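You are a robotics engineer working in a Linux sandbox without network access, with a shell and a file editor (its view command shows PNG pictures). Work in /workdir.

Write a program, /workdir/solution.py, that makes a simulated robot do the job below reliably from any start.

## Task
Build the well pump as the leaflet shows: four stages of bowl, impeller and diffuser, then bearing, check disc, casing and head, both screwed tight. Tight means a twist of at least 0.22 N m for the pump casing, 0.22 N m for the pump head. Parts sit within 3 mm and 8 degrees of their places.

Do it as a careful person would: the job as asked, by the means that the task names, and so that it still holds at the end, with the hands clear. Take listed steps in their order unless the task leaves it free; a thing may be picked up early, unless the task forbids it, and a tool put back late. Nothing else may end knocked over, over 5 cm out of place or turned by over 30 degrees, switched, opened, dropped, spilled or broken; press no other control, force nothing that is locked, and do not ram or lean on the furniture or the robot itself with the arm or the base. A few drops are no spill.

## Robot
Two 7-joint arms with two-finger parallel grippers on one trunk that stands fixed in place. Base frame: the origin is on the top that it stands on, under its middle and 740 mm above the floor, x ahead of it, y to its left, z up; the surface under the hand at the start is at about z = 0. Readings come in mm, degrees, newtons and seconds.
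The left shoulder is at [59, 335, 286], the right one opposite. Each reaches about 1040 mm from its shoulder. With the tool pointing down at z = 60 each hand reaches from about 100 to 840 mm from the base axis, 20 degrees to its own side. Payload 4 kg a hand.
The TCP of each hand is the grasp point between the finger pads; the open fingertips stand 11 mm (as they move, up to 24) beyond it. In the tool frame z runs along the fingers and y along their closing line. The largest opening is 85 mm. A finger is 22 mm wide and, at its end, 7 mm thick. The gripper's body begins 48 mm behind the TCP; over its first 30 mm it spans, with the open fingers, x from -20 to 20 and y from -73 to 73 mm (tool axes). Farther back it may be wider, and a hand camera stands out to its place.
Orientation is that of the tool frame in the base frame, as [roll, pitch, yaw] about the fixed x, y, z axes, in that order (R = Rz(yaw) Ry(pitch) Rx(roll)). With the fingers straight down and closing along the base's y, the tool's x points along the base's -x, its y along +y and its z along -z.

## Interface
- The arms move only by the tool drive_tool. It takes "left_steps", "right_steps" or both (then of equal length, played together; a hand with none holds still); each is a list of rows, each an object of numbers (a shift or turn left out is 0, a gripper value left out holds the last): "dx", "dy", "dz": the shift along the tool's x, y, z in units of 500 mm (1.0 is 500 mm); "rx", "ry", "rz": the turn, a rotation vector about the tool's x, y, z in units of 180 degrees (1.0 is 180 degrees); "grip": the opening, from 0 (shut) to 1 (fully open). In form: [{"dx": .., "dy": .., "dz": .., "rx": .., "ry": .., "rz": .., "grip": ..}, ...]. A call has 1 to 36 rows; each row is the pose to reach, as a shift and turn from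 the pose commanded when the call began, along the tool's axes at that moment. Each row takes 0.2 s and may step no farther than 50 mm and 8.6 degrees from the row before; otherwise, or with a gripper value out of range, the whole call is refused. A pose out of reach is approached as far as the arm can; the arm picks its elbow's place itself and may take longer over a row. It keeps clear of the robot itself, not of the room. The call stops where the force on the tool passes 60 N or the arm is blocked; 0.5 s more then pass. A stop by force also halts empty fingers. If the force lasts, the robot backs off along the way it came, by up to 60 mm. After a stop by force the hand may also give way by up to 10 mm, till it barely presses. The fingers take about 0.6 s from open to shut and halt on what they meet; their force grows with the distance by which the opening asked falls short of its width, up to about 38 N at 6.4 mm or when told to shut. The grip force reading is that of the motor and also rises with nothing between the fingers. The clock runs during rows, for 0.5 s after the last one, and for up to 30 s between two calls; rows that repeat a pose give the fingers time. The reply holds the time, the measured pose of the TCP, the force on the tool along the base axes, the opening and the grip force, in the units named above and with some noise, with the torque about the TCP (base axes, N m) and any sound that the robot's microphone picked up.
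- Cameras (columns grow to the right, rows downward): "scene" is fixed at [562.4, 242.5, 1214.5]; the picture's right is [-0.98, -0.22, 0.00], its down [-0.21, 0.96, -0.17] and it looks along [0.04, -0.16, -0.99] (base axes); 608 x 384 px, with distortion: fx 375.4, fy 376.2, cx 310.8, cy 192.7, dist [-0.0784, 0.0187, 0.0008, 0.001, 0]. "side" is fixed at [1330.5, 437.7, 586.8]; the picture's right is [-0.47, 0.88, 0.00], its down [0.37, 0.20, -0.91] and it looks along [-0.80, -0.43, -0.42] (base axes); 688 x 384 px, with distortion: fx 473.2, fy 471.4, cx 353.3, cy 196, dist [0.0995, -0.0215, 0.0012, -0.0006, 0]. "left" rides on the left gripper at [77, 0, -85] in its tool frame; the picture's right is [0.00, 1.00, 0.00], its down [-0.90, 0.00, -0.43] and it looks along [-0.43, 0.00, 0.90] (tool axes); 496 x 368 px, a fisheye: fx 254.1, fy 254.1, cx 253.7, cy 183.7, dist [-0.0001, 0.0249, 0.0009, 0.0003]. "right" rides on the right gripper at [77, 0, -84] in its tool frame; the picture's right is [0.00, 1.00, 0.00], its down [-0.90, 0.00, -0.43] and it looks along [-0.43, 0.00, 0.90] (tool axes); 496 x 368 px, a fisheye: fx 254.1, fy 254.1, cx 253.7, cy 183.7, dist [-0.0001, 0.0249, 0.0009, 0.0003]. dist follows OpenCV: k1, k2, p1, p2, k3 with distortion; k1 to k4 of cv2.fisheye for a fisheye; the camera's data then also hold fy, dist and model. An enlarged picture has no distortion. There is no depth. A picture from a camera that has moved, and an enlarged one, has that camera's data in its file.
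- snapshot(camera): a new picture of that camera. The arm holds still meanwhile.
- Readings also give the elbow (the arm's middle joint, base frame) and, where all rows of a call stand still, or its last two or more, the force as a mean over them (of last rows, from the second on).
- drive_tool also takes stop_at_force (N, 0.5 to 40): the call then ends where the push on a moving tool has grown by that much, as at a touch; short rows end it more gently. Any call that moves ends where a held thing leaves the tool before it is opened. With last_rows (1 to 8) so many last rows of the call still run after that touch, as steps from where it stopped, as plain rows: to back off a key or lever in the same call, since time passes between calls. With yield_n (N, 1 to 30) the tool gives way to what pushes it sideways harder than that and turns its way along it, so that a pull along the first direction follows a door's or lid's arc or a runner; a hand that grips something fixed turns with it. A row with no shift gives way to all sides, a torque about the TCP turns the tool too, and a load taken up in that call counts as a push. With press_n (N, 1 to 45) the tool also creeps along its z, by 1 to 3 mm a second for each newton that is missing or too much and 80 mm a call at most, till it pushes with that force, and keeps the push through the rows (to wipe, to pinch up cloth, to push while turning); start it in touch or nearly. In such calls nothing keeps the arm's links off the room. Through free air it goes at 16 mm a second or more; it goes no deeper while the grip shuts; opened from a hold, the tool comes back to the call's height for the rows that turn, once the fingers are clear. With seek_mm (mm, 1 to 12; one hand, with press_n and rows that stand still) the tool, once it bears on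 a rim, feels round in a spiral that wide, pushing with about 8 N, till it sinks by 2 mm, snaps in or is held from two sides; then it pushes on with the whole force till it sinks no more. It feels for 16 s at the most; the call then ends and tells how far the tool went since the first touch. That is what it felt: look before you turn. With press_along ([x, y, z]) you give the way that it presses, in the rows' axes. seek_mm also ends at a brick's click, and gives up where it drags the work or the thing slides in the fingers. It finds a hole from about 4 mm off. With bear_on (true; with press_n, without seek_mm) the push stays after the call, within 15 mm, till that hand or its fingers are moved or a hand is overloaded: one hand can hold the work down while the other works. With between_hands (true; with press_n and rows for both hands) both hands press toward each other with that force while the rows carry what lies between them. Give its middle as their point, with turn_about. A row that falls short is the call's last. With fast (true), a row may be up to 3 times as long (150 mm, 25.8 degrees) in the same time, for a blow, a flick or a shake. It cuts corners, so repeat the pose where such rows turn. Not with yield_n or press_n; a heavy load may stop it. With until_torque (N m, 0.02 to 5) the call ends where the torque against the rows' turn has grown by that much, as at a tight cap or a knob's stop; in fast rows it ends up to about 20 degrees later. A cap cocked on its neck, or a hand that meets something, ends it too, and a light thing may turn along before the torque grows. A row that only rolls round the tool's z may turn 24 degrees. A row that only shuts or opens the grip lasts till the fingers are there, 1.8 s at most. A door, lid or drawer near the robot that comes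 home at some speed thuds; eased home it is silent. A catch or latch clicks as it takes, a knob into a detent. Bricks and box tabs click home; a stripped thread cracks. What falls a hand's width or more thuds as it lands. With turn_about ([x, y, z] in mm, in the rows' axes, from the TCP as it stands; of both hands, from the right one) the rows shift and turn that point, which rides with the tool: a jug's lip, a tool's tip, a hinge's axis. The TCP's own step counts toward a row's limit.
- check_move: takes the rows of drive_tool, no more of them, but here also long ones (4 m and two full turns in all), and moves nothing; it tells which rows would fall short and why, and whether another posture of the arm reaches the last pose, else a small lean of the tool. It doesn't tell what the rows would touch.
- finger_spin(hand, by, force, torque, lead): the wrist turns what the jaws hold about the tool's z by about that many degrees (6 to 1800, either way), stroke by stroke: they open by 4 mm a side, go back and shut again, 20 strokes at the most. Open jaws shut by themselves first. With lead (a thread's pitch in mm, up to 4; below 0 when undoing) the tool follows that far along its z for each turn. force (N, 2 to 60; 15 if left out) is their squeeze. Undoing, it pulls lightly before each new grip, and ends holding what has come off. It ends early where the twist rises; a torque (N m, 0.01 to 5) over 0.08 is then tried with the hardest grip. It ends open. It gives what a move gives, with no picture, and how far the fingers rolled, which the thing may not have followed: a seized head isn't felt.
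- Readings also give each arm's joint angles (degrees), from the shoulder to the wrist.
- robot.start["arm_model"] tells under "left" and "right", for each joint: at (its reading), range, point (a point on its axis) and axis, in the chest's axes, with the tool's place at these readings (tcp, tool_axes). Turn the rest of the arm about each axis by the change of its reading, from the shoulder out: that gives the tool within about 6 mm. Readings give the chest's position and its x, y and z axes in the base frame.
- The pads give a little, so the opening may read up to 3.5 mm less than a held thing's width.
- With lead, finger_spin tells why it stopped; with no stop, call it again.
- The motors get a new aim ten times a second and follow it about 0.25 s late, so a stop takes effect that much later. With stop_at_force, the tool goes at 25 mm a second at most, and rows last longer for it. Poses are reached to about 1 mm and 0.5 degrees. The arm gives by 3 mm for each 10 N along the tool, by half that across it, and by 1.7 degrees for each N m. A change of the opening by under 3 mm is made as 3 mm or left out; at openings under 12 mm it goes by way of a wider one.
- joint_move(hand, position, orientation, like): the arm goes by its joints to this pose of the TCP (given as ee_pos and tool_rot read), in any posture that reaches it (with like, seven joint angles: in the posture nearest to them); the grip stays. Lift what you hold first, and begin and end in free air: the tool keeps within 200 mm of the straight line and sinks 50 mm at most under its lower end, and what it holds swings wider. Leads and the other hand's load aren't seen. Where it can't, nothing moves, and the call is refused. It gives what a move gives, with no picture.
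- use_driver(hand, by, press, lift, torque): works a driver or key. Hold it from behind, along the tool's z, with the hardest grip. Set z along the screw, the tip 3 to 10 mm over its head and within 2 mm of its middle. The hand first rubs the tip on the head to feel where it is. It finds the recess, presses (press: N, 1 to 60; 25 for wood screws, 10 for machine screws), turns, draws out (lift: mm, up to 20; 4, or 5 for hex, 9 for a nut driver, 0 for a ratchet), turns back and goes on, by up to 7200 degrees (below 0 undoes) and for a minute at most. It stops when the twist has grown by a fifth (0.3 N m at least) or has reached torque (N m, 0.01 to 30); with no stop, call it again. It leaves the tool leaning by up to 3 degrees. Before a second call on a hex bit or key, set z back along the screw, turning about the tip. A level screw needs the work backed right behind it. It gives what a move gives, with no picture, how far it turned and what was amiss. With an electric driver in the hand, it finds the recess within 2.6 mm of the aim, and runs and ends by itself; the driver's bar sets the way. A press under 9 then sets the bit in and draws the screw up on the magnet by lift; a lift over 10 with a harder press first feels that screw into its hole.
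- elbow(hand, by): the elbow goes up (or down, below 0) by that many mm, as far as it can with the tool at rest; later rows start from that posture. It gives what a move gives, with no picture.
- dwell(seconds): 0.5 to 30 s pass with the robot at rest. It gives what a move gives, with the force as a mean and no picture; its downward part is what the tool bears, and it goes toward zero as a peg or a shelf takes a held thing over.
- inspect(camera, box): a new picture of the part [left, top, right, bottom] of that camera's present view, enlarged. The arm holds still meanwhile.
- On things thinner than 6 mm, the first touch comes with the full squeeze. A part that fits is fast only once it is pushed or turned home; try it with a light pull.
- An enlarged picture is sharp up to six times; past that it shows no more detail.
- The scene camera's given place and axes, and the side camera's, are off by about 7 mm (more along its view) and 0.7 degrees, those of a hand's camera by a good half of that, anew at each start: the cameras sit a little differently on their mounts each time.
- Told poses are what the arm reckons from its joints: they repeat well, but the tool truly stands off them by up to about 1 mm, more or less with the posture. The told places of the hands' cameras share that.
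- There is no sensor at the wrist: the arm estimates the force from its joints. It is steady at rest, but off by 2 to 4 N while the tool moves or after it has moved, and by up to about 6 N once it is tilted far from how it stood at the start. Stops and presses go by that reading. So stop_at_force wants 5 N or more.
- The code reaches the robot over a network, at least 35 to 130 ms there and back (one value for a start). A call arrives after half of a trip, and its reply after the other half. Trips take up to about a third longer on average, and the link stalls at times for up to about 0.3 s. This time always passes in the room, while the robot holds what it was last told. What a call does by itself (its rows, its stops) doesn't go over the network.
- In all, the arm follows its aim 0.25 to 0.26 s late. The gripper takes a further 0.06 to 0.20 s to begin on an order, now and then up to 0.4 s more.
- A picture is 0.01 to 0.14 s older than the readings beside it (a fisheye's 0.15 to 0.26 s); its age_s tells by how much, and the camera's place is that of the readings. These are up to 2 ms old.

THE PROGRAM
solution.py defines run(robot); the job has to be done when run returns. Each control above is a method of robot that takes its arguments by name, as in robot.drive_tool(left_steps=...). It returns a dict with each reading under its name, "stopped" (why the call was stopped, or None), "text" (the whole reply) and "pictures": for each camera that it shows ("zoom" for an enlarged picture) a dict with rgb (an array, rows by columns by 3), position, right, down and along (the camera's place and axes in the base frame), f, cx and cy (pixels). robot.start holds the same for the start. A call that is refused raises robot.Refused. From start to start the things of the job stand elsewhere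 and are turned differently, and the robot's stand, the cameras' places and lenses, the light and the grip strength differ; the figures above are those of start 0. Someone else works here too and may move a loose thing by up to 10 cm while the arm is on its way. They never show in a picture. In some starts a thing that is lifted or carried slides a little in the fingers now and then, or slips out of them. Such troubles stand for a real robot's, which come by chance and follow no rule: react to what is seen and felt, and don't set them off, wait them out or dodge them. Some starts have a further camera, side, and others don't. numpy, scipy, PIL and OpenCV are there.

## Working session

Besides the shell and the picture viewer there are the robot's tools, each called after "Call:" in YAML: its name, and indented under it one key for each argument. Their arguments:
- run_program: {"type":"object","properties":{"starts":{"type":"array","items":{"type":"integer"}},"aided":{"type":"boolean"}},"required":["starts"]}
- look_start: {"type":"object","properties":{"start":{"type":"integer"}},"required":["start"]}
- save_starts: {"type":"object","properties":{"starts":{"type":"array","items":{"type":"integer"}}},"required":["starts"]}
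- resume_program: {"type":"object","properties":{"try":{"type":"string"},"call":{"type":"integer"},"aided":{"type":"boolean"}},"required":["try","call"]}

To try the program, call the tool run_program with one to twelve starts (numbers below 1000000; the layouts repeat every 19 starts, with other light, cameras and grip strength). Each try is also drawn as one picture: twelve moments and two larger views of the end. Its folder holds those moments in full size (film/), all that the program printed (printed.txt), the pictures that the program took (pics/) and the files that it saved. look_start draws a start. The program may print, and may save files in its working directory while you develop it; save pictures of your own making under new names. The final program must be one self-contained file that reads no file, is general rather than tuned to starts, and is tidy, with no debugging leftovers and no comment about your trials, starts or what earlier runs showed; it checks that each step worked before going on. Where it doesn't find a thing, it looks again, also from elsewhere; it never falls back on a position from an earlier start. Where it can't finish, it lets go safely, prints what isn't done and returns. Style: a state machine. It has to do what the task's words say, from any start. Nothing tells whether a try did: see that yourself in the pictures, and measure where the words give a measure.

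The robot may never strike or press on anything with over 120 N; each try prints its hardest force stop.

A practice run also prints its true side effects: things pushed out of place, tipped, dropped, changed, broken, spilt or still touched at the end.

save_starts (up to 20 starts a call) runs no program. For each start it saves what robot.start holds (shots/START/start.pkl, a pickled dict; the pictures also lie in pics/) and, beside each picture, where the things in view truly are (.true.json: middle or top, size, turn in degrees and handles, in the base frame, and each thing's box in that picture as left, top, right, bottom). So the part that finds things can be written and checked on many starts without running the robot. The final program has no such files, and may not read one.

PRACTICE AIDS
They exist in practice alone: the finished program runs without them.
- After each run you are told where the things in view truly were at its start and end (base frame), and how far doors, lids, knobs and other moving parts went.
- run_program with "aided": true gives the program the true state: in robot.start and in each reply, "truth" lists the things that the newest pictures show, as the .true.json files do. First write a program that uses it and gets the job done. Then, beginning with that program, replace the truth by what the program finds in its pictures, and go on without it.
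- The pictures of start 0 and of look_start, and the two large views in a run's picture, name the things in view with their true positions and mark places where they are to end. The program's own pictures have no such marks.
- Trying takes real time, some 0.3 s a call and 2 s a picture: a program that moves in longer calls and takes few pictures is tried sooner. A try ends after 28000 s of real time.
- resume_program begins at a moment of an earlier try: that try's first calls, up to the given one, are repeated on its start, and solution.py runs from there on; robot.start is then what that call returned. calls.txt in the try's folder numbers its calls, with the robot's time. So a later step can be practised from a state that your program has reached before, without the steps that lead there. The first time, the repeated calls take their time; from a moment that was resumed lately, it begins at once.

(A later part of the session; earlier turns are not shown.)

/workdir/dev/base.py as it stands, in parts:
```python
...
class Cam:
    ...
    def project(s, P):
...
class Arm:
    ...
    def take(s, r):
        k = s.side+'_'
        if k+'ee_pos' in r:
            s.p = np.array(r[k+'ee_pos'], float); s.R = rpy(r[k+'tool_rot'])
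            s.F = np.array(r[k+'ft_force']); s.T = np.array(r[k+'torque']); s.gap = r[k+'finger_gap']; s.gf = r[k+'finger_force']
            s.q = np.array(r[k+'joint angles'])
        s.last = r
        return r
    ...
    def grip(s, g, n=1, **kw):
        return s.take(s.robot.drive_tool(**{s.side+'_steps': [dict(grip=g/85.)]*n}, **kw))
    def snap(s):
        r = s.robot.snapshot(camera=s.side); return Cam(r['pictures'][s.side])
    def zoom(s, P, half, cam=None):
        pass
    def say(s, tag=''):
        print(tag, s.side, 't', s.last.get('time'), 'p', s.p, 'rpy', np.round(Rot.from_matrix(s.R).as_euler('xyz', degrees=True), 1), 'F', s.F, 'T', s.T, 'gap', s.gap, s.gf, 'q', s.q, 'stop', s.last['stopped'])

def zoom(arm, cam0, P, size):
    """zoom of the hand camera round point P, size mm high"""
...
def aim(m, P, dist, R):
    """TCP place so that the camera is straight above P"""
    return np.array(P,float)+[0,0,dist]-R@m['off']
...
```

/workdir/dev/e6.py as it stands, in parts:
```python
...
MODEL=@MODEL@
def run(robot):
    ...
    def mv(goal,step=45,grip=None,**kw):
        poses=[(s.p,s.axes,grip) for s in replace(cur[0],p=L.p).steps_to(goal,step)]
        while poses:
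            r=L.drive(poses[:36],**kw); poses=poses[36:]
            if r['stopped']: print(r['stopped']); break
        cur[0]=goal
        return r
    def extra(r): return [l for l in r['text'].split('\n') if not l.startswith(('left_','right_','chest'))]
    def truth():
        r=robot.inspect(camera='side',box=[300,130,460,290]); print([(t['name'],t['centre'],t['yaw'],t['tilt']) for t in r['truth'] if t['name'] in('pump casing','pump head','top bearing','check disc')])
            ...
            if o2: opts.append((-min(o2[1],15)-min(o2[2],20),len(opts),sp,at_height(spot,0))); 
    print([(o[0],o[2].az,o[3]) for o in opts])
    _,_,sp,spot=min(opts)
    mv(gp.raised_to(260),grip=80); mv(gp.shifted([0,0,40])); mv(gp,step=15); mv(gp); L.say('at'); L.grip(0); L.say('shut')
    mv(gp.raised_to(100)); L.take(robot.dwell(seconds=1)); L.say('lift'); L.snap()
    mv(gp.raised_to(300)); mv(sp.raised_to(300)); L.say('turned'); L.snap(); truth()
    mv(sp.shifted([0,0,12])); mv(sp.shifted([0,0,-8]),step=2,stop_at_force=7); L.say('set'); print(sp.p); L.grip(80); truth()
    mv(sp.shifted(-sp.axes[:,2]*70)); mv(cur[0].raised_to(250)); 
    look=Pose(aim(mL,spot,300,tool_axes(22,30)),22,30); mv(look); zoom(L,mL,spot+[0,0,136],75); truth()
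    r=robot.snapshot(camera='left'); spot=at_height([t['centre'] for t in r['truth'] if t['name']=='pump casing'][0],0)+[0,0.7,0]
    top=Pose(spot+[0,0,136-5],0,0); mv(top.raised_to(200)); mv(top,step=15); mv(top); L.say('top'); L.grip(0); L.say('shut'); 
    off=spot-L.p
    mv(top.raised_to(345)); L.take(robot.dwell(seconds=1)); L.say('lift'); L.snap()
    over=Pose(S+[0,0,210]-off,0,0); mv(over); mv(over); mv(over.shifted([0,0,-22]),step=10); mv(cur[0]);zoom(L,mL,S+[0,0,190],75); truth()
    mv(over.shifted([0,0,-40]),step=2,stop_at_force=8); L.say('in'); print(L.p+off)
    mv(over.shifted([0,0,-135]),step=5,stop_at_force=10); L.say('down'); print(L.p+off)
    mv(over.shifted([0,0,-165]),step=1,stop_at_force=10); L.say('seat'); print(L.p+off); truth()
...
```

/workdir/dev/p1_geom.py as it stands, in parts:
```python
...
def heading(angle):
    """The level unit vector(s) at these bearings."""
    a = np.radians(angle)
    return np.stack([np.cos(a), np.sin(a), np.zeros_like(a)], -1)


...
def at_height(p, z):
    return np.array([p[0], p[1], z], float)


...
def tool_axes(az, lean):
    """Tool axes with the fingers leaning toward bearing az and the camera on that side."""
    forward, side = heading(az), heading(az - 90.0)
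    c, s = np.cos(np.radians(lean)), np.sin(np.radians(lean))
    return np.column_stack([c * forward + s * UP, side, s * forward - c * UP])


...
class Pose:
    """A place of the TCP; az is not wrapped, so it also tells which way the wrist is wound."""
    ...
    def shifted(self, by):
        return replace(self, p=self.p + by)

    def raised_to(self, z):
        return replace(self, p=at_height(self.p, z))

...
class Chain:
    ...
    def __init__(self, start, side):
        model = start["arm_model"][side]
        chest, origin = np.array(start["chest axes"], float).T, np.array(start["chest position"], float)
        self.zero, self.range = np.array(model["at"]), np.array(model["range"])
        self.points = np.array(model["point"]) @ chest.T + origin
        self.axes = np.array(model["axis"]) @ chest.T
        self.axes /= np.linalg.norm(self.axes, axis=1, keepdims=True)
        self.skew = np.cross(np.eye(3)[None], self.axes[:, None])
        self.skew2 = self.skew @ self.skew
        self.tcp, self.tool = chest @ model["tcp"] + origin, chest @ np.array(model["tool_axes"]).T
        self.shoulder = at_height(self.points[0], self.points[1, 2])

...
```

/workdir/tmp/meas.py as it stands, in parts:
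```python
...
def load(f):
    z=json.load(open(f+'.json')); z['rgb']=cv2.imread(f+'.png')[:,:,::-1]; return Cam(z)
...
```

```bash
cd /workdir && cat dev/e5.py; cat tmp/meas.py tmp/ba.py tmp/maps.py tmp/tab.py tmp/cat.py; ls runs/*/pics | head -120
```

```text
LEAFLET_LEAN,LEAFLET_WIDTH,LEAFLET_HEIGHT,WALL_BEHIND_LEAFLET=35,430,310,220
def run(robot):
    np.set_printoptions(precision=1,suppress=True,linewidth=200)
    L=Arm(robot,'left'); Rr=Arm(robot,'right'); mL=mount(L)
    CL=Chain(robot.start,'left'); CR=Chain(robot.start,'right')
    Rr.go([330,-300,400],DOWN)
    S=np.array([485.25,6.3,0.])
    L.go([500,150,300],DOWN); L.go(L.p,Rz(90)@DOWN); L.go(L.p,hand(0,0)); L.go(L.p,hand(22,30))
    cur=[Pose(L.p,22,30)]
    def mv(goal,step=45,grip=None,**kw):
        poses=[(s.p,s.axes,grip) for s in replace(cur[0],p=L.p).steps_to(goal,step)]
        while poses:
            r=L.drive(poses[:36],**kw); poses=poses[36:]
            if r['stopped']: break
        cur[0]=goal
        return r
    things=robot.start['truth']; left=list(things)
    def cycle(name,g,low,seat,H):
        opts=[]
        for t in left:
            if name not in t['name']: continue
            cyl=[upright(S,78,12),upright(S,30,63),upright([-20,0],60,900)]+[upright(u['centre'],u['size'][0]/2,u['size'][2]) if u['tilt']==0 else np.r_[u['centre'],heading(u['yaw']),28,68] for u in left if u is not t]
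            ob=Obstacles(cyl,Leaflet(np.array([700,-270,0.]),np.array([0,-1,0.])),upright(CL.shoulder,50,340),CR.body(Rr.q,85))
            P=at_height(t['centre'],0)
            for lean in (30,38,46):
                for az in (np.arange(-180,150,15.) if name!='impeller' else 22+t['yaw']%60+np.arange(-240,120,60.)):
                    gp=Pose(tcp_for(P,az,lean,g,low),az,lean)
                    o=rehearse(CL,L.q,cur[0],[(gp.raised_to(240),g+20),(gp,g+20)],ob)
                    if o: opts.append((abs(az-22)/10+(lean-30)-min(o[1],15)-min(o[2],20)/2,len(opts),t,gp))
                if opts and opts[-1][2] is t: break
            if opts: break
        _,_,t,gp=min(opts); left.remove(t); P=at_height(t['centre'],0)
        print(name,P,gp.az,gp.lean)
        mv(gp.raised_to(240),grip=g+20); mv(gp.shifted([0,0,20])); mv(gp,step=15); mv(gp); L.grip(0); 
        off=L.R.T@(P-L.p)
        mv(gp.raised_to(240)); R=hand(22,gp.lean); over=Pose(S+[0,0,max(182,seat+10)]-R@off,22,gp.lean)
        mv(over.raised_to(240)); mv(over); mv(over)
        z0=(L.p+L.R@off)[2]
        if name=='impeller':
            for z in list(np.arange(176,160,-4.))+list(np.arange(155,seat+5,-15.))+[seat+3,seat,seat-2,seat-3]:
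                r=mv(over.shifted([0,0,z-z0]),step=3,stop_at_force=38); print('  z',z,L.p+L.R@off,L.F,L.T,r['stopped'],[l for l in r['text'].split('\n') if 'sound' in l or 'hear' in l])
        else:
            r=mv(over.shifted([0,0,seat+5-z0]),step=5,stop_at_force=10); print('  near',L.p+L.R@off,L.F,r['stopped'])
            r=mv(over.shifted([0,0,seat-8-z0]),step=1,stop_at_force=10); print('  seat',L.p+L.R@off,L.F,str(r['stopped'])[:20])
        L.grip(g+12); mv(over.raised_to(250))
        r=robot.inspect(camera='side',box=[320,150,435,265]); print([x for x in tr(r)])
    for k in range(4):
        cycle('bowl',50,1.5,63+25*k,14); cycle('impeller',16,9,68+25*k,25); cycle('diffuser',50,3.5,74+25*k,14)
    cycle('bearing',50,1.5,163,17)
    cycle('check',12,8,176,26)
    robot.snapshot(camera='left')
import sys; sys.path.insert(0,'dev')
from base import *
import json
def load(f):
    z=json.load(open(f+'.json')); z['rgb']=cv2.imread(f+'.png')[:,:,::-1]; return Cam(z)
def rect(c,P,half,res):
    g=np.arange(-half,half+1e-6,res)
    X,Y=np.meshgrid(g,g,indexing='ij')
    uv=c.project(np.stack([P[0]+X,P[1]+Y,P[2]+0*X],-1)).astype(np.float32)
    return cv2.remap(np.ascontiguousarray(c.rgb),uv[...,0],uv[...,1],cv2.INTER_CUBIC)
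def tri(cs,uvs):
    A=np.zeros((3,3));b=np.zeros(3)
    for c,uv in zip(cs,uvs):
        d=c.ray(uv);M=np.eye(3)-np.outer(d,d);A+=M;b+=M@c.p
    return np.linalg.solve(A,b)
if __name__=='__main__':
    D='runs/003_start0/pics/'
    c5,c6,c9,c10=[load(D+n+'_zoom') for n in('005','006','009','010')]
    print(c5.p,c5.f,c5.cx,c5.cy)
    top=tri([c5,c9],[(744-496,288),(740-496,719-496)]); print('top',top)
    print('top flat w',c5.at_z([(715-496,288),(774-496,288)],top[2]))
    sh=tri([c5,c9],[(695-496,288),(697-496,708-496)]);sh2=tri([c5,c9],[(795-496,288),(785-496,708-496)]); print('shoulder',sh,sh2)
    foot=tri([c6,c10],[(1237-992,269),(1237-992,754-496)]); print('foot',foot)
    print('brass',c6.at_z([(1122-992,269),(1135-992,269),(1340-992,269),(1353-992,269)],foot[2]))
    b=tri([c6,c10],[(1112-992,451),(1105-992,856-496)]); print('bolt',b)
    b=tri([c6,c10],[(1079-992,484),(1068-992,886-496)]); print('corner',b)
    print('plate',c6.at_z([(1046-992,21),(1427-992,24),(1395-992,484),(1079-992,484)],b[2]))
    def rad(c,z,pts):
        P=c.at_z(pts,z); print('   z',z,'c',((P[0]+P[-1])/2).round(2),'r',np.linalg.norm(P[:,:2]-(P[0]+P[-1])[:2]/2,axis=1).round(2))
    c=load(D+'015_zoom');c2=load(D+'017_zoom'); print('bowl',tri([c,c2],[(230,1275-992),(726-496,1222-992)]),tri([c,c2],[(231,1284-992),(726-496,1195-992)]))
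    rad(c,14,[(102,283),(107,283),(118,283),(342,283),(358,283)]); rad(c,11,[(127,283),(335,283)]); rad(c,2,[(190,292),(272,292)])
    c=load(D+'023_zoom');c2=load(D+'025_zoom'); print('imp',tri([c,c2],[(1225-992,1284-992),(229,238)]),tri([c,c2],[(1226-992,1278-992),(230,177)]))
    rad(c,25,[(1186-992,292),(1204-992,292),(1246-992,292),(1264-992,292)]); rad(c,7,[(1136-992,286),(1166-992,286),(1316-992,286)])
    c=load(D+'031_zoom'); print('check'); rad(c,26,[(699-496,249),(760-496,249)]); rad(c,5,[(660-496,200),(801-496,200)])
    c=load(D+'039_zoom');c2=load(D+'041_zoom'); print('bearing',tri([c,c2],[(223,777-496),(726-496,734-496)]),tri([c,c2],[(223,786-496),(726-496,721-496)]))
    rad(c,17,[(97,281),(138,281),(145,281),(349,281)]); rad(c,12,[(198,290),(249,290)])
    c=load(D+'049_zoom');c2=load(D+'051_zoom'); print('diff',tri([c,c2],[(1252-992,766-496),(261,1237-992)]))
    rad(c,14,[(1120-992,270),(1141-992,270),(1203-992,270),(1384-992,270)]); rad(c,10,[(1206-992,280),(1295-992,280)])
    c=load(D+'059_zoom'); print('head'); rad(c,40,[(682-496,279),(692-496,279),(827-496,279)]); rad(c,22,[(621-496,274),(889-496,274)]); print(c.at_z([(636-496,1241-992),(672-496,1366-992),(786-496,1398-992)],40))
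import sys; sys.path.insert(0,'tmp'); sys.path.insert(0,'dev')
from meas import *
from scipy.optimize import least_squares
from scipy.ndimage import gaussian_filter1d
np.set_printoptions(precision=2,suppress=True)
d=pickle.load(open('shots/0/start.pkl','rb')); c0=Cam(d['pictures']['left']); R0=rpy(d['left_tool_rot'])
def corr(c,m):
    import copy
    e=copy.copy(c); e.R=Rot.from_rotvec(np.radians(m[3:6])).as_matrix()@c.R; e.p=c.p+c.R.T@m[:3]; return e
def edges(c,P,N,w,chan,sign=0):
    if not len(P): return np.zeros((0,2))
    s=np.linspace(-w,w,61)
    Q=P[:,None]+N[:,None]*s[None,:,None]
    uv=c.project(Q).astype(np.float32)
    ok=(uv.min((1,2))>2)&(uv[...,0].max(1)<c.rgb.shape[1]-2)&(uv[...,1].max(1)<c.rgb.shape[0]-2)
    pr=cv2.remap(chan,uv[...,0],uv[...,1],cv2.INTER_LINEAR)
    g=gaussian_filter1d(pr,1.5,axis=1,order=1 if sign!=2 else 2)*(1 if sign==2 else sign)
    k=g[:,3:-3].argmax(1)+3; i=np.arange(len(k))
    a,b,cc=g[i,k-1],g[i,k],g[i,k+1]; o=np.clip(0.5*(a-cc)/(a-2*b+cc-1e-9),-.5,.5)
    ok&=b>0.4*np.median(b[ok]) if ok.any() else ok
    return c.project(P+N*(s[k]+o*(s[1]-s[0]))[:,None])[ok]
V=[load('runs/004_start0/pics/%03d_zoom'%k) for k in (5,6,8,9,12,13,15,16,19,20,22,23,26,27)]+[load('runs/003_start0/pics/%03d_zoom'%k) for k in (5,6,9,10)]
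vid=[k//2 for k in range(len(V))]
x=np.array([0,0,0,0,0,0, 485,4,0, 60,50,8, 24.3,68, 4,173, 28,58.])
# initial mount: left cam error in camera axes
x[:3]=c0.R@np.array([0,3.5,6])
def hexd(p,yaw): 
    a=np.radians(yaw+np.arange(6)*60); return (p[:,:2]@np.array([np.cos(a),np.sin(a)])).max(1)
def obs(x,w,dv):
    O=[]
    for c,v in zip(V,vid):
        e=corr(c,x[:6]); e.p=e.p+dv[v]; C=np.array([x[6],x[7],0]); Y=Rz(x[8]); f=c.rgb.astype(np.float32); S=f.sum(2)+30
        green=(f[...,1]-f[...,0])/S; yel=(f[...,0]-f[...,2])/S
        t=np.linspace(-.85,.85,30)[:,None]; o={}
        P=np.vstack([np.c_[x[9]+0*t,t*x[10]],np.c_[-x[9]+0*t,t*x[10]],np.c_[t*x[9],x[10]+0*t],np.c_[t*x[9],-x[10]+0*t]]); N=np.repeat([[1,0],[-1,0],[0,1],[0,-1]],30,0)
        P=np.c_[P,np.full(120,x[11])]@Y.T+C; N=np.c_[N,np.zeros(120)]@Y.T
        k=((P-e.p)*N).sum(1)>0
        o['plate']=edges(e,P[k],N[k],w,green,-1)
        a=np.linspace(0,2*np.pi,72,endpoint=False); N=np.c_[np.cos(a),np.sin(a),0*a]
        o['ring']=edges(e,C+N*x[12]+[0,0,x[13]],N,min(w,1.5),np.log(S),2)
        P=C+N*x[16]+[0,0,x[17]]; k=((P-e.p)*N).sum(1)>10
        o['brass']=edges(e,P[k],N[k],w,green,1)
        a=np.radians(x[8]+np.repeat(np.arange(6)*60,7)); N=np.c_[np.cos(a),np.sin(a),0*a]; T=np.c_[-np.sin(a),np.cos(a),0*a]
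        P=C+N*x[14]+T*np.tile(np.linspace(-1.6,1.6,7),6)[:,None]+[0,0,x[15]]; k=((P-e.p)*N).sum(1)>0
        o['hex']=edges(e,P[k],N[k],min(w,1.5),yel,1) if c.f>1000 and np.linalg.norm(c.p[:2]-C[:2])<20 else np.zeros((0,2))
        O.append(o)
    return O
def res(z,O):
    x=z[:18]; dv=z[18:].reshape(-1,3); out=[z[18:]/0.5*0.3, (x-X0)*np.array([.05]*3+[.3]*3+[0,0,0,1,1,.3,.1,.1,1,.1,.1,.1])]
    for c,v,o in zip(V,vid,O):
        e=corr(c,x[:6]); e.p=e.p+dv[v]; C=np.array([x[6],x[7],0]); Y=Rz(x[8])
        if len(o['plate']): p=(e.at_z(o['plate'],x[11])-C)@Y; out.append((np.maximum(abs(p[:,0])-x[9],abs(p[:,1])-x[10]))*300/(e.p[2]-x[11]))
        if len(o['ring']): p=e.at_z(o['ring'],x[13])-C; out.append((np.hypot(p[:,0],p[:,1])-x[12])*300/(e.p[2]-x[13]))
        if len(o['brass']): p=e.at_z(o['brass'],x[17])-C; out.append((np.hypot(p[:,0],p[:,1])-x[16])*300/(e.p[2]-x[17]))
        if len(o['hex']): p=e.at_z(o['hex'],x[15])-C; out.append((hexd(p,x[8])-x[14])*300/(e.p[2]-x[15]))
    return np.concatenate(out)
z=np.r_[x,np.zeros(27)]; X0=x.copy()
for w in (6,4,2,1.5,1,1):
    O=obs(z[:18],w,z[18:].reshape(-1,3)); r=least_squares(res,z,args=(O,),loss='cauchy',f_scale=w/4); z=r.x
    print(z[:18],np.median(abs(r.fun)))
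print(z[18:].reshape(-1,3).T)
np.save('tmp/mL.npy',z[:6])
D='runs/003_start0/pics/'
c=corr(load(D+'015_zoom'),z[:6]);c2=corr(load(D+'017_zoom'),z[:6]); print('bowl',tri([c,c2],[(230,1275-992),(726-496,1222-992)]),tri([c,c2],[(231,1284-992),(726-496,1195-992)]))
c=corr(load(D+'023_zoom'),z[:6]);c2=corr(load(D+'025_zoom'),z[:6]); print('imp',tri([c,c2],[(1225-992,1284-992),(229,238)]),tri([c,c2],[(1226-992,1278-992),(230,177)]))
c=corr(load(D+'039_zoom'),z[:6]);c2=corr(load(D+'041_zoom'),z[:6]); print('bearing',tri([c,c2],[(223,777-496),(726-496,734-496)]),tri([c,c2],[(223,786-496),(726-496,721-496)]))
import sys; sys.path.insert(0,'dev')
from base import *
ims=[]
for s in range(19):
    d=pickle.load(open(f'shots/{s}/start.pkl','rb')); c=Cam(d['pictures']['scene'])
    xs=np.arange(1100,-200,-4.); ys=np.arange(760,-760,-4.)
    X,Y=np.meshgrid(xs,ys,indexing='ij'); uv=c.project(np.stack([X,Y,0*X],-1)).astype(np.float32)
    im=cv2.remap(c.rgb[:,:,::-1].copy(),uv[...,0],uv[...,1],cv2.INTER_LINEAR)
    def px(p): return (int((760-p[1])/4),int((1100-p[0])/4))
    for y in(335,-335): cv2.circle(im,px((60,y)),12,(0,0,255),2)
    for k in('left','right'):
        cv2.circle(im,px(d[k+'_ee_pos']),4,(255,0,255),-1); cv2.circle(im,px(d[k+'_elbow']),4,(255,255,0),-1)
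    cv2.putText(im,str(s),(10,30),0,1,(0,0,255),2); ims.append(im)
ims.append(ims[0]*0)
cv2.imwrite('tmp/a.png',np.vstack([np.hstack(ims[5*i:5*i+5]) for i in range(4)]))
import pickle, numpy as np, cv2, json, glob
ab={'pump bowl':'B','pump impeller':'I','pump diffuser':'D','top bearing':'T','check disc':'C','pump casing':'CAS','pump head':'H'}
names=set()
for s in range(19):
    th={}
    for f in glob.glob(f'shots/{s}/pics/*.true.json'):
        j=json.load(open(f))
        for t in j['things']:
            names.add((t['name'],tuple(t['size']),t['tilt'],tuple(t['foot_top_z']),tuple(t.keys())))
            th[(t['name'],tuple(t['centre']))]=t
    print(s,len(th),' '.join(f"{ab.get(k[0],k[0])}({k[1][0]:.0f},{k[1][1]:.0f}"+(f",y{t['yaw']:.0f}" if k[0]=='pump casing' else '')+")" for k,t in sorted(th.items())))
for n in sorted(names): print(n)
import sys, cv2, numpy as np
# usage: cat.py out cols scale files...
out,cols,sc=sys.argv[1],int(sys.argv[2]),float(sys.argv[3])
ims=[cv2.imread(f) for f in sys.argv[4:]]
ims=[cv2.resize(i,None,fx=sc,fy=sc,interpolation=cv2.INTER_AREA if sc<1 else cv2.INTER_CUBIC) for i in ims]
h=max(i.shape[0] for i in ims); w=max(i.shape[1] for i in ims)
rows=-(-len(ims)//cols)
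M=np.zeros((rows*h,cols*w,3),np.uint8)
for k,i in enumerate(ims):
    cv2.putText(i,sys.argv[4+k].split('/')[-1][:-4],(4,14),0,0.45,(0,255,255),1)
    M[k//cols*h:k//cols*h+i.shape[0],k%cols*w:k%cols*w+i.shape[1]]=i
cv2.imwrite(out,M)
runs/002_start0/pics:
000_left.json
000_left.png
000_right.json
000_right.png
000_scene.json
000_scene.png
000_side.json
000_side.png
001_zoom.json
001_zoom.png
002_zoom.json
002_zoom.png
003_zoom.json
003_zoom.png
004_zoom.json
004_zoom.png
005_zoom.json
005_zoom.png
006_zoom.json
006_zoom.png
007_zoom.json
007_zoom.png
008_zoom.json
008_zoom.png

runs/003_start0/pics:
000_left.json
000_left.png
000_right.json
000_right.png
000_scene.json
000_scene.png
000_side.json
000_side.png
004_left.json
004_left.png
005_zoom.json
005_zoom.png
006_zoom.json
006_zoom.png
008_left.json
008_left.png
009_zoom.json
009_zoom.png
010_zoom.json
010_zoom.png
015_zoom.json
015_zoom.png
017_zoom.json
017_zoom.png
023_zoom.json
023_zoom.png
025_zoom.json
025_zoom.png
031_zoom.json
031_zoom.png
033_zoom.json
033_zoom.png
039_zoom.json
039_zoom.png
041_zoom.json
041_zoom.png
049_zoom.json
049_zoom.png
051_zoom.json
051_zoom.png
059_zoom.json
059_zoom.png
061_zoom.json
061_zoom.png

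runs/004_start0/pics:
000_left.json
000_left.png
000_right.json
000_right.png
000_scene.json
000_scene.png
000_side.json
000_side.png
005_zoom.json
005_zoom.png
006_zoom.json
006_zoom.png
008_zoom.json
008_zoom.png
009_zoom.json
009_zoom.png
012_zoom.json
012_zoom.png
013_zoom.json
013_zoom.png
015_zoom.json
015_zoom.png
016_zoom.json
016_zoom.png
019_zoom.json
019_zoom.png
020_zoom.json
020_zoom.png
022_zoom.json
022_zoom.png
023_zoom.json
023_zoom.png
026_zoom.json
026_zoom.png
027_zoom.json
027_zoom.png
033_left.json
033_left.png
034_zoom.json
034_zoom.png
037_left.json
037_left.png
038_zoom.json
038_zoom.png
040_left.json
040_left.png
041_zoom.json
```

```bash
cd /workdir && python3 tmp/cat.py tmp/a.png 3 1 runs/002_start0/pics/00[1-8]_zoom.png && cat shots/0/pics/000_scene.true.json 2>/dev/null | head -c 1500; ls shots/0/pics
```

```text
{"time_s": 0.0, "things": [{"name": "pump bowl", "centre": [521.0, 182.0, 7.0], "size": [50.0, 50.0, 14.0], "yaw": -170.0, "tilt": 0, "foot_top_z": [0.0, 14.0], "box": [320, 235, 335, 251]}, {"name": "pump impeller", "centre": [334.0, 186.0, 12.0], "size": [41.0, 41.0, 25.0], "yaw": -36.0, "tilt": 0, "foot_top_z": [0.0, 25.0], "box": [378, 250, 391, 263]}, {"name": "pump diffuser", "centre": [714.0, -23.0, 7.0], "size": [50.0, 50.0, 14.0], "yaw": -82.0, "tilt": 0, "foot_top_z": [0.0, 14.0], "box": [275, 161, 291, 176]}, {"name": "pump bowl", "centre": [632.0, 184.0, 7.0], "size": [50.0, 50.0, 14.0], "yaw": -127.0, "tilt": 0, "foot_top_z": [0.0, 14.0], "box": [285, 228, 301, 244]}, {"name": "pump impeller", "centre": [113.0, -33.0, 12.0], "size": [41.0, 41.0, 25.0], "yaw": 24.0, "tilt": 0, "foot_top_z": [0.0, 25.0], "box": [455, 198, 467, 211]}, {"name": "pump diffuser", "centre": [453.0, -207.0, 7.0], "size": [50.0, 50.0, 14.0], "yaw":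 -106.0, "tilt": 0, "foot_top_z": [0.0, 14.0], "box": [363, 125, 378, 140]}, {"name": "pump bowl", "centre": [351.0, -31.0, 7.0], "size": [50.0, 50.0, 14.0], "yaw": -29.0, "tilt": 0, "foot_top_z": [0.0, 14.0], "box": [383, 182, 399, 198]}, {"name": "pump impeller", "centre": [438.0, -97.0, 12.0], "size": [41.0, 41.0, 25.0], "yaw": -120.0, "tilt": 0, "foot_top_z": [0.0, 25.0], "box": [362, 159, 375, 172]}, {"name": "pump diffuser", "centre": [358.0, -155.0, 7.0], "size": [50.0, 50.0, 14.0], "yaw": -94.0, "tilt": 0, "foot_top_z": [0.0, 14.0], "box000_left.json
000_left.png
000_left.true.json
000_right.json
000_right.png
000_right.true.json
000_scene.json
000_scene.png
000_scene.true.json
000_side.json
000_side.png
000_side.true.json
```

View /workdir/tmp/a.png

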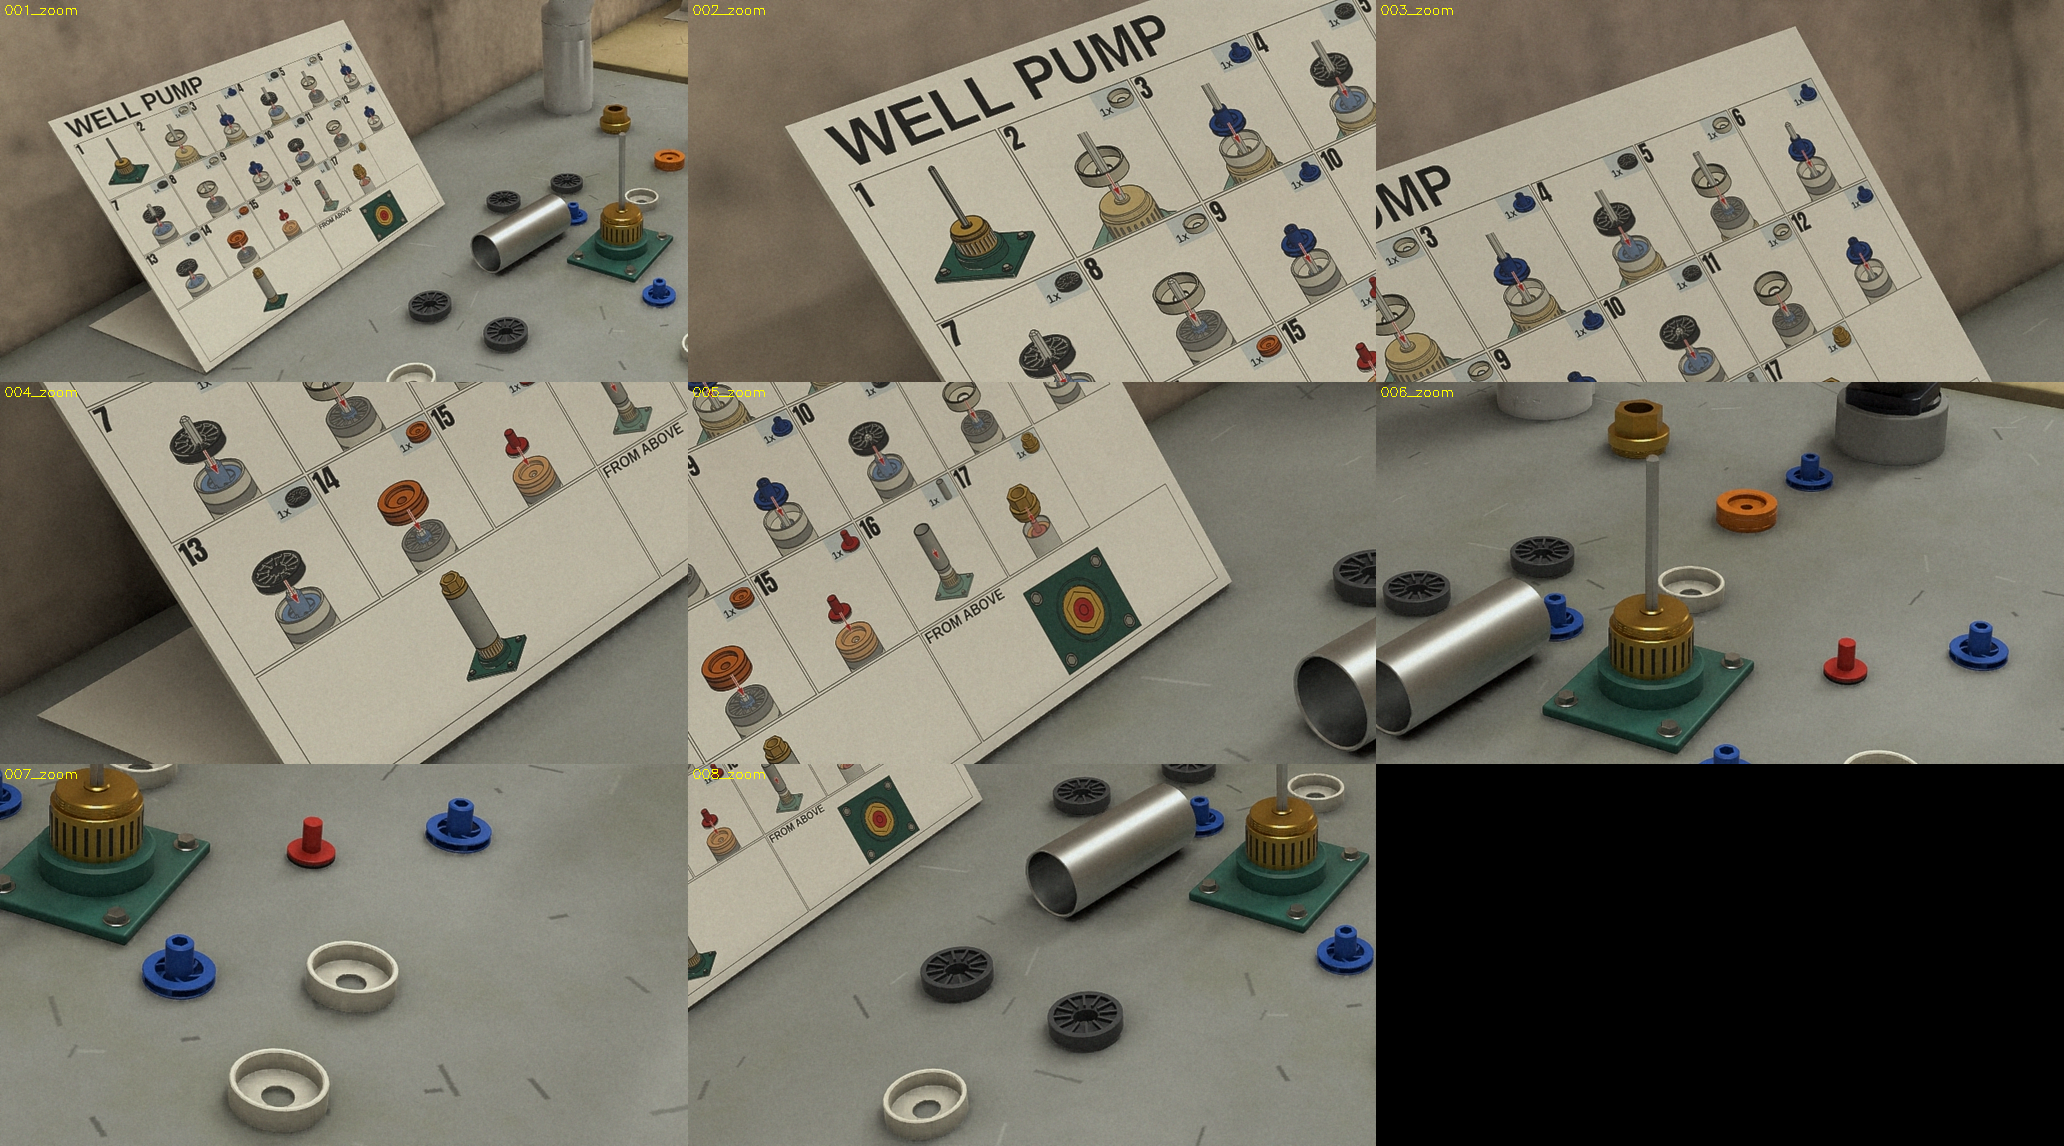

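```bash
cd /workdir && python3 - <<'E'
s=open('dev/e6.py').read()
i=s.index("    look=Pose(aim(mL,spot")
s=s[:i]+'''    spot=np.array([620.3,99.8,0])
    def fit(c,P,r):
        f=c.rgb.astype(np.float32).sum(2); P=np.array(P,float)
        for w in (6,3,2):
            a=np.arange(0,360,5.); N=heading(a); t=np.linspace(-w,w,61)
            uv=c.project(P+N[:,None]*(r+t)[None,:,None]).astype(np.float32)
            pr=cv2.remap(f,uv[...,0],uv[...,1],cv2.INTER_LINEAR); k=gaussian_filter1d(pr,2,axis=1).argmax(1)
            x=np.linalg.lstsq(np.c_[N[:,:2],np.ones(72)],t[k],rcond=None)[0]; P[:2]+=x[:2]; r+=x[2]
        return P,r
    look=Pose(aim(mL,spot,300,tool_axes(22,30)),22,30); mv(look); c=zoom(L,mL,spot+[0,0,136],75)
    m=np.array(@ML@); c.p=c.p+c.R.T@m[:3]; c.R=Rot.from_rotvec(np.radians(m[3:6])).as_matrix()@c.R
    P,rr=fit(c,spot+[0,0,136],27.3); print('fit',P,rr); spot=at_height(P,0)
    top=Pose(spot+[0,0,136-5],0,0); mv(top.raised_to(200)); mv(top,step=15); mv(top); L.say('top'); L.grip(0); L.say('shut'); 
    off=spot-L.p
    mv(top.raised_to(345)); L.take(robot.dwell(seconds=1)); L.say('lift'); L.snap()
    over=Pose(S+[0,0,210]-off,0,0); mv(over); mv(over); L.snap(); mv(over.shifted([0,0,-22]),step=10); mv(cur[0]);L.snap(); truth()
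    mv(over.shifted([0,0,-40]),step=2,stop_at_force=8); L.say('in'); print(L.p+off)
    mv(over.shifted([0,0,-135]),step=5,stop_at_force=10); L.say('down'); print(L.p+off)
    mv(over.shifted([0,0,-165]),step=1,stop_at_force=10); L.say('seat'); print(L.p+off); truth()
    for i in range(5):
        r=L.take(robot.finger_spin(hand='left',by=360,force=30,lead=1.5,torque=0.3)); L.say('spin'); print(extra(r)); truth()
        if 'tight' in r['text'] or 'torque' in str(r['stopped']): break
'''
open('dev/e7.py','w').write(s)
E
cat > tmp/mk.py <<'E'
import sys,pickle,numpy as np
d=pickle.load(open('shots/0/start.pkl','rb'))
M={k:d[k] for k in ('arm_model','chest position','chest axes')}
s=''.join(open(f).read()+'\n' for f in ['dev/p1_geom.py','dev/p4_room.py','dev/base.py',sys.argv[1]])
s=s.replace('@MODEL@',repr(M)).replace('@ML@',repr(np.load('tmp/mL.npy').round(3).tolist()))
open('solution.py','w').write(s)
E
python3 tmp/mk.py dev/e7.py && python3 -c "import solution"; python3 -c "import numpy as np; print(np.load('tmp/mL.npy'))"
```

```text
[ 3.11012984  1.82752359 -6.13378787  0.02494345 -0.56546777 -0.05251368]
```

Call:
resume_program:
  try: "007_start0"
  call: 240
  aided: true

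```text
start 0: the program ran to its end; ended at 583 s after 49 calls; force stops 0; side effects: none; picture: runs/009_start0/film.png
truly, at the start (base frame, mm): pump bowl middle [521.0, 182.0, 7.0], turned -170.0 degrees; pump impeller middle [334.0, 186.0, 12.0], turned -36.0 degrees; pump diffuser middle [714.0, -23.0, 7.0], turned -82.0 degrees; pump bowl middle [632.0, 184.0, 7.0], turned -127.0 degrees; pump impeller middle [113.0, -33.0, 12.0], turned 24.0 degrees; pump diffuser middle [453.0, -207.0, 7.0], turned -106.0 degrees; pump bowl middle [351.0, -31.0, 7.0], turned -29.0 degrees; pump impeller middle [438.0, -97.0, 12.0], turned -120.0 degrees; pump diffuser middle [358.0, -155.0, 7.0], turned -94.0 degrees; pump bowl middle [828.0, -63.0, 7.0], turned -130.0 degrees; pump impeller middle [559.0, 95.0, 12.0], turned 5.0 degrees; pump diffuser middle [712.0, -133.0, 7.0], turned 78.0 degrees; top bearing middle [208.0, -49.0, 9.0], turned -133.0 degrees; check disc middle [401.0, 112.0, 13.0], turned 121.0 degrees; pump casing middle [544.0, -113.0, 28.0], turned -10.0 degrees; pump head middle [117.0, -197.0, 20.0], turned -75.0 degrees
truly, at the end (base frame, mm): pump bowl middle [485.0, 5.0, 70.0], turned 179.0 degrees; pump diffuser middle [485.0, 5.0, 81.0], turned -91.0 degrees; pump bowl middle [485.0, 5.0, 95.0], turned -136.0 degrees; pump diffuser middle [485.0, 5.0, 106.0], turned -91.0 degrees; pump bowl middle [485.0, 5.0, 120.0], turned 44.0 degrees; pump diffuser middle [485.0, 5.0, 131.0], turned -68.0 degrees; pump bowl middle [485.0, 5.0, 145.0], turned -136.0 degrees; pump diffuser middle [485.0, 5.0, 156.0], turned 85.0 degrees; top bearing middle [485.0, 5.0, 171.0], turned -56.0 degrees; check disc middle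 [485.0, 6.0, 188.0], turned -12.0 degrees; pump casing middle [485.0, 6.0, 123.0], turned 169.0 degrees; pump head middle [117.0, -197.0, 20.0], turned -75.0 degrees; leaflet middle [709.0, -371.0, 133.0], turned -178.0 degrees
d in row 26 (left hand): the force on the tool changed by as much as was asked; the commanded pose now lies on the row's line, as far along as the tool got
[484.7   5.7  54.9]
[('top bearing', [485.0, 6.0, 171.0], 10.0, 0), ('check disc', [485.0, 6.0, 188.0], 53.0, 0), ('pump casing', [485.0, 6.0, 123.0], 159.0, 180), ('pump head', [117.0, -197.0, 20.0], -75.0, 0)]
spin left t 454.1 p [485.4   5.6 185.1] rpy [-179.7   -0.5   -0.1] F [-0.3  1.3  1.3] T [-0.1  0.1 -0. ] gap 70.5 0.1 q [   5.9   54.7  -70.2   77.1 -128.6  -82.1  106.2] stop None
['time: 454.1', 'fingers rolled: 360.0', 'strokes: 3']
[('top bearing', [485.0, 5.0, 171.0], 8.0, 0), ('check disc', [484.0, 6.0, 188.0], 51.0, 0), ('pump casing', [485.0, 6.0, 123.0], 162.0, 180), ('pump head', [117.0, -197.0, 20.0], -75.0, 0)]
spin left t 486.2 p [485.    6.1 184.2] rpy [-179.8   -0.9   -0.1] F [1.7 1.2 0. ] T [-0.1  0.4 -0.1] gap 69.9 0.1 q [   5.6   54.7  -70.6   77.8 -128.   -81.8  105.7] stop None
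['time: 486.2', 'fingers rolled: 360.0', 'strokes: 3']
[('top bearing', [485.0, 5.0, 171.0], 2.0, 0), ('check disc', [484.0, 6.0, 188.0], 45.0, 0), ('pump casing', [485.0, 6.0, 123.0], 166.0, 180), ('pump head', [117.0, -197.0, 20.0], -75.0, 0)]
spin left t 518.6 p [485.5   6.3 184.9] rpy [-179.8   -1.1   -0.4] F [ 1.1 -1.8 -0.2] T [ 0.4  0.2 -0. ] gap 69.5 0.1 q [   5.6   54.7  -70.8   77.8 -127.7  -81.8  105.8] stop None
['time: 518.6', 'fingers rolled: 360.0', 'strokes: 3']
[('top bearing', [485.0, 5.0, 171.0], -18.0, 0), ('check disc', [485.0, 6.0, 188.0], 26.0, 0), ('pump casing', [485.0, 6.0, 123.0], 168.0, 180), ('pump head', [117.0, -197.0, 20.0], -75.0, 0)]
spin left t 551.0 p [485.3   6.4 185.4] rpy [180.  -1.   0.] F [ 3.3 -0.1  1.2] T [ 0.1  0.5 -0.2] gap 69.5 0.1 q [   5.4   54.7  -71.    77.9 -127.8  -81.7  105.5] stop None
['time: 551.0', 'fingers rolled: 360.0', 'strokes: 3']
[('top bearing', [485.0, 5.0, 171.0], -41.0, 0), ('check disc', [485.0, 6.0, 188.0], 2.0, 0), ('pump casing', [485.0, 6.0, 123.0], 169.0, 180), ('pump head', [117.0, -197.0, 20.0], -75.0, 0)]
spin left t 583.4 p [484.6   5.6 186.5] rpy [-179.9   -1.5    0.2] F [ 1.2  0.2 -0.9] T [-0.   0.4 -0.1] gap 69.5 0.1 q [   5.6   54.4  -70.8   78.3 -127.6  -81.5  104.8] stop None
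['time: 583.4', 'fingers rolled: 360.0', 'strokes: 3']
[('top bearing', [485.0, 5.0, 171.0], -56.0, 0), ('check disc', [485.0, 6.0, 188.0], -12.0, 0), ('pump casing', [485.0, 6.0, 123.0], 169.0, 180), ('pump head', [117.0, -197.0, 20.0], -75.0, 0)]
```

```bash
cd /workdir && cat runs/009_start0/printed.txt | cut -c1-330 | sed -n 8,24p; ls runs/009_start0/pics | grep png; python3 tmp/cat.py tmp/a.png 4 1 $(ls runs/009_start0/pics/*.png | tail -12)
```

```text
[('top bearing', [486.0, 5.0, 171.0], 10.0, 0), ('check disc', [485.0, 6.0, 188.0], 53.0, 0), ('pump casing', [620.0, 100.0, 299.0], 159.0, 180), ('pump head', [117.0, -197.0, 20.0], -75.0, 0)]
stopped in row 11 (left hand): the force on the tool changed by as much as was asked; the commanded pose now lies on the row's line, as far along as the tool got
set left t 386.4 p [615.7 101.5  69.2] rpy [-179.8  -60.1  -20.5] F [-2.6  0.  -2.7] T [ 0.  -0.3  0.2] gap 55.6 38.1 q [ -6.5  65.2 -42.7 126.5 -15.  -67.8  42. ] stop stopped in row 11 (left hand): the force on the tool changed by as much as was asked; the commanded pose now lies on the row's line, as far along as the tool got
[615.9 101.5  70.5]
[('top bearing', [486.0, 5.0, 171.0], 10.0, 0), ('check disc', [485.0, 6.0, 188.0], 53.0, 0), ('pump casing', [619.0, 100.0, 68.0], 159.0, 180), ('pump head', [117.0, -197.0, 20.0], -75.0, 0)]
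fit [619.3 100.6 136. ] 27.05092592592593
top left t 398.3 p [619.3 100.9 131.7] rpy [179.9   0.2  -0.3] F [1.2 0.8 1.1] T [ 0.   0.3 -0.1] gap 80.0 0.1 q [  -1.3   62.2  -61.7   63.1 -128.1  -80.7  128.9] stop None
shut left t 400.0 p [619.3 100.7 131.3] rpy [-179.9    0.2   -0.3] F [-0.4  1.5 -0.4] T [-0.   0.2 -0.1] gap 56.0 37.6 q [  -1.1   62.2  -61.6   62.9 -128.1  -80.8  128.8] stop None
lift left t 403.9 p [619.8 100.2 344. ] rpy [179.9   0.    0.3] F [ 1.7  1.9 -3.2] T [-0.1  0.3 -0.1] gap 56.0 37.7 q [   9.2   53.1  -63.7   30.6 -130.5 -109.6  141.6] stop None
[('top bearing', [486.0, 5.0, 171.0], 10.0, 0), ('check disc', [485.0, 6.0, 188.0], 53.0, 0), ('pump casing', [485.0, 5.0, 257.0], 159.0, 180), ('pump head', [117.0, -197.0, 20.0], -75.0, 0)]
in left t 411.7 p [484.6   6.5 301.3] rpy [180.   -0.1  -0.2] F [ 0.9  0.6 -3.3] T [ 0.   0.1 -0.2] gap 56.0 37.2 q [   9.3   45.6  -67.1   63.  -138.6  -94.   115.5] stop None
[484.6   6.4 170. ]
down left t 416.3 p [485.6   5.9 205.9] rpy [180.    0.    0.3] F [ 1.2 -0.5 -2. ] T [ 0.1  0.2 -0.2] gap 56.0 38.1 q [   7.1   50.5  -65.1   74.9 -134.8  -81.5  110.2] stop None
[485.6   5.8  74.6]
stopped in row 26 (left hand): the force on the tool changed by as much as was asked; the commanded pose now lies on the row's line, as far along as the tool got
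seat left t 422.0 p [484.7   5.8 186.2] rpy [-179.9   -0.1   -0.2] F [-0.6 -0.2 -1.2] T [ 0.1 -0.  -0.1] gap 56.0 37.5 q [   7.1   51.8  -64.5   77.  -133.7  -79.1  109.5] stop stopped in row 26 (left hand): the force on the tool changed by as much as was asked; the commanded pose now lies on the row's line, as far along as the 
[484.7   5.7  54.9]
281_left.png
290_left.png
294_left.png
295_zoom.png
299_zoom.png
303_zoom.png
311_left.png
314_left.png
317_left.png
318_zoom.png
322_zoom.png
325_zoom.png
328_zoom.png
331_zoom.png
334_zoom.png
337_zoom.png
```

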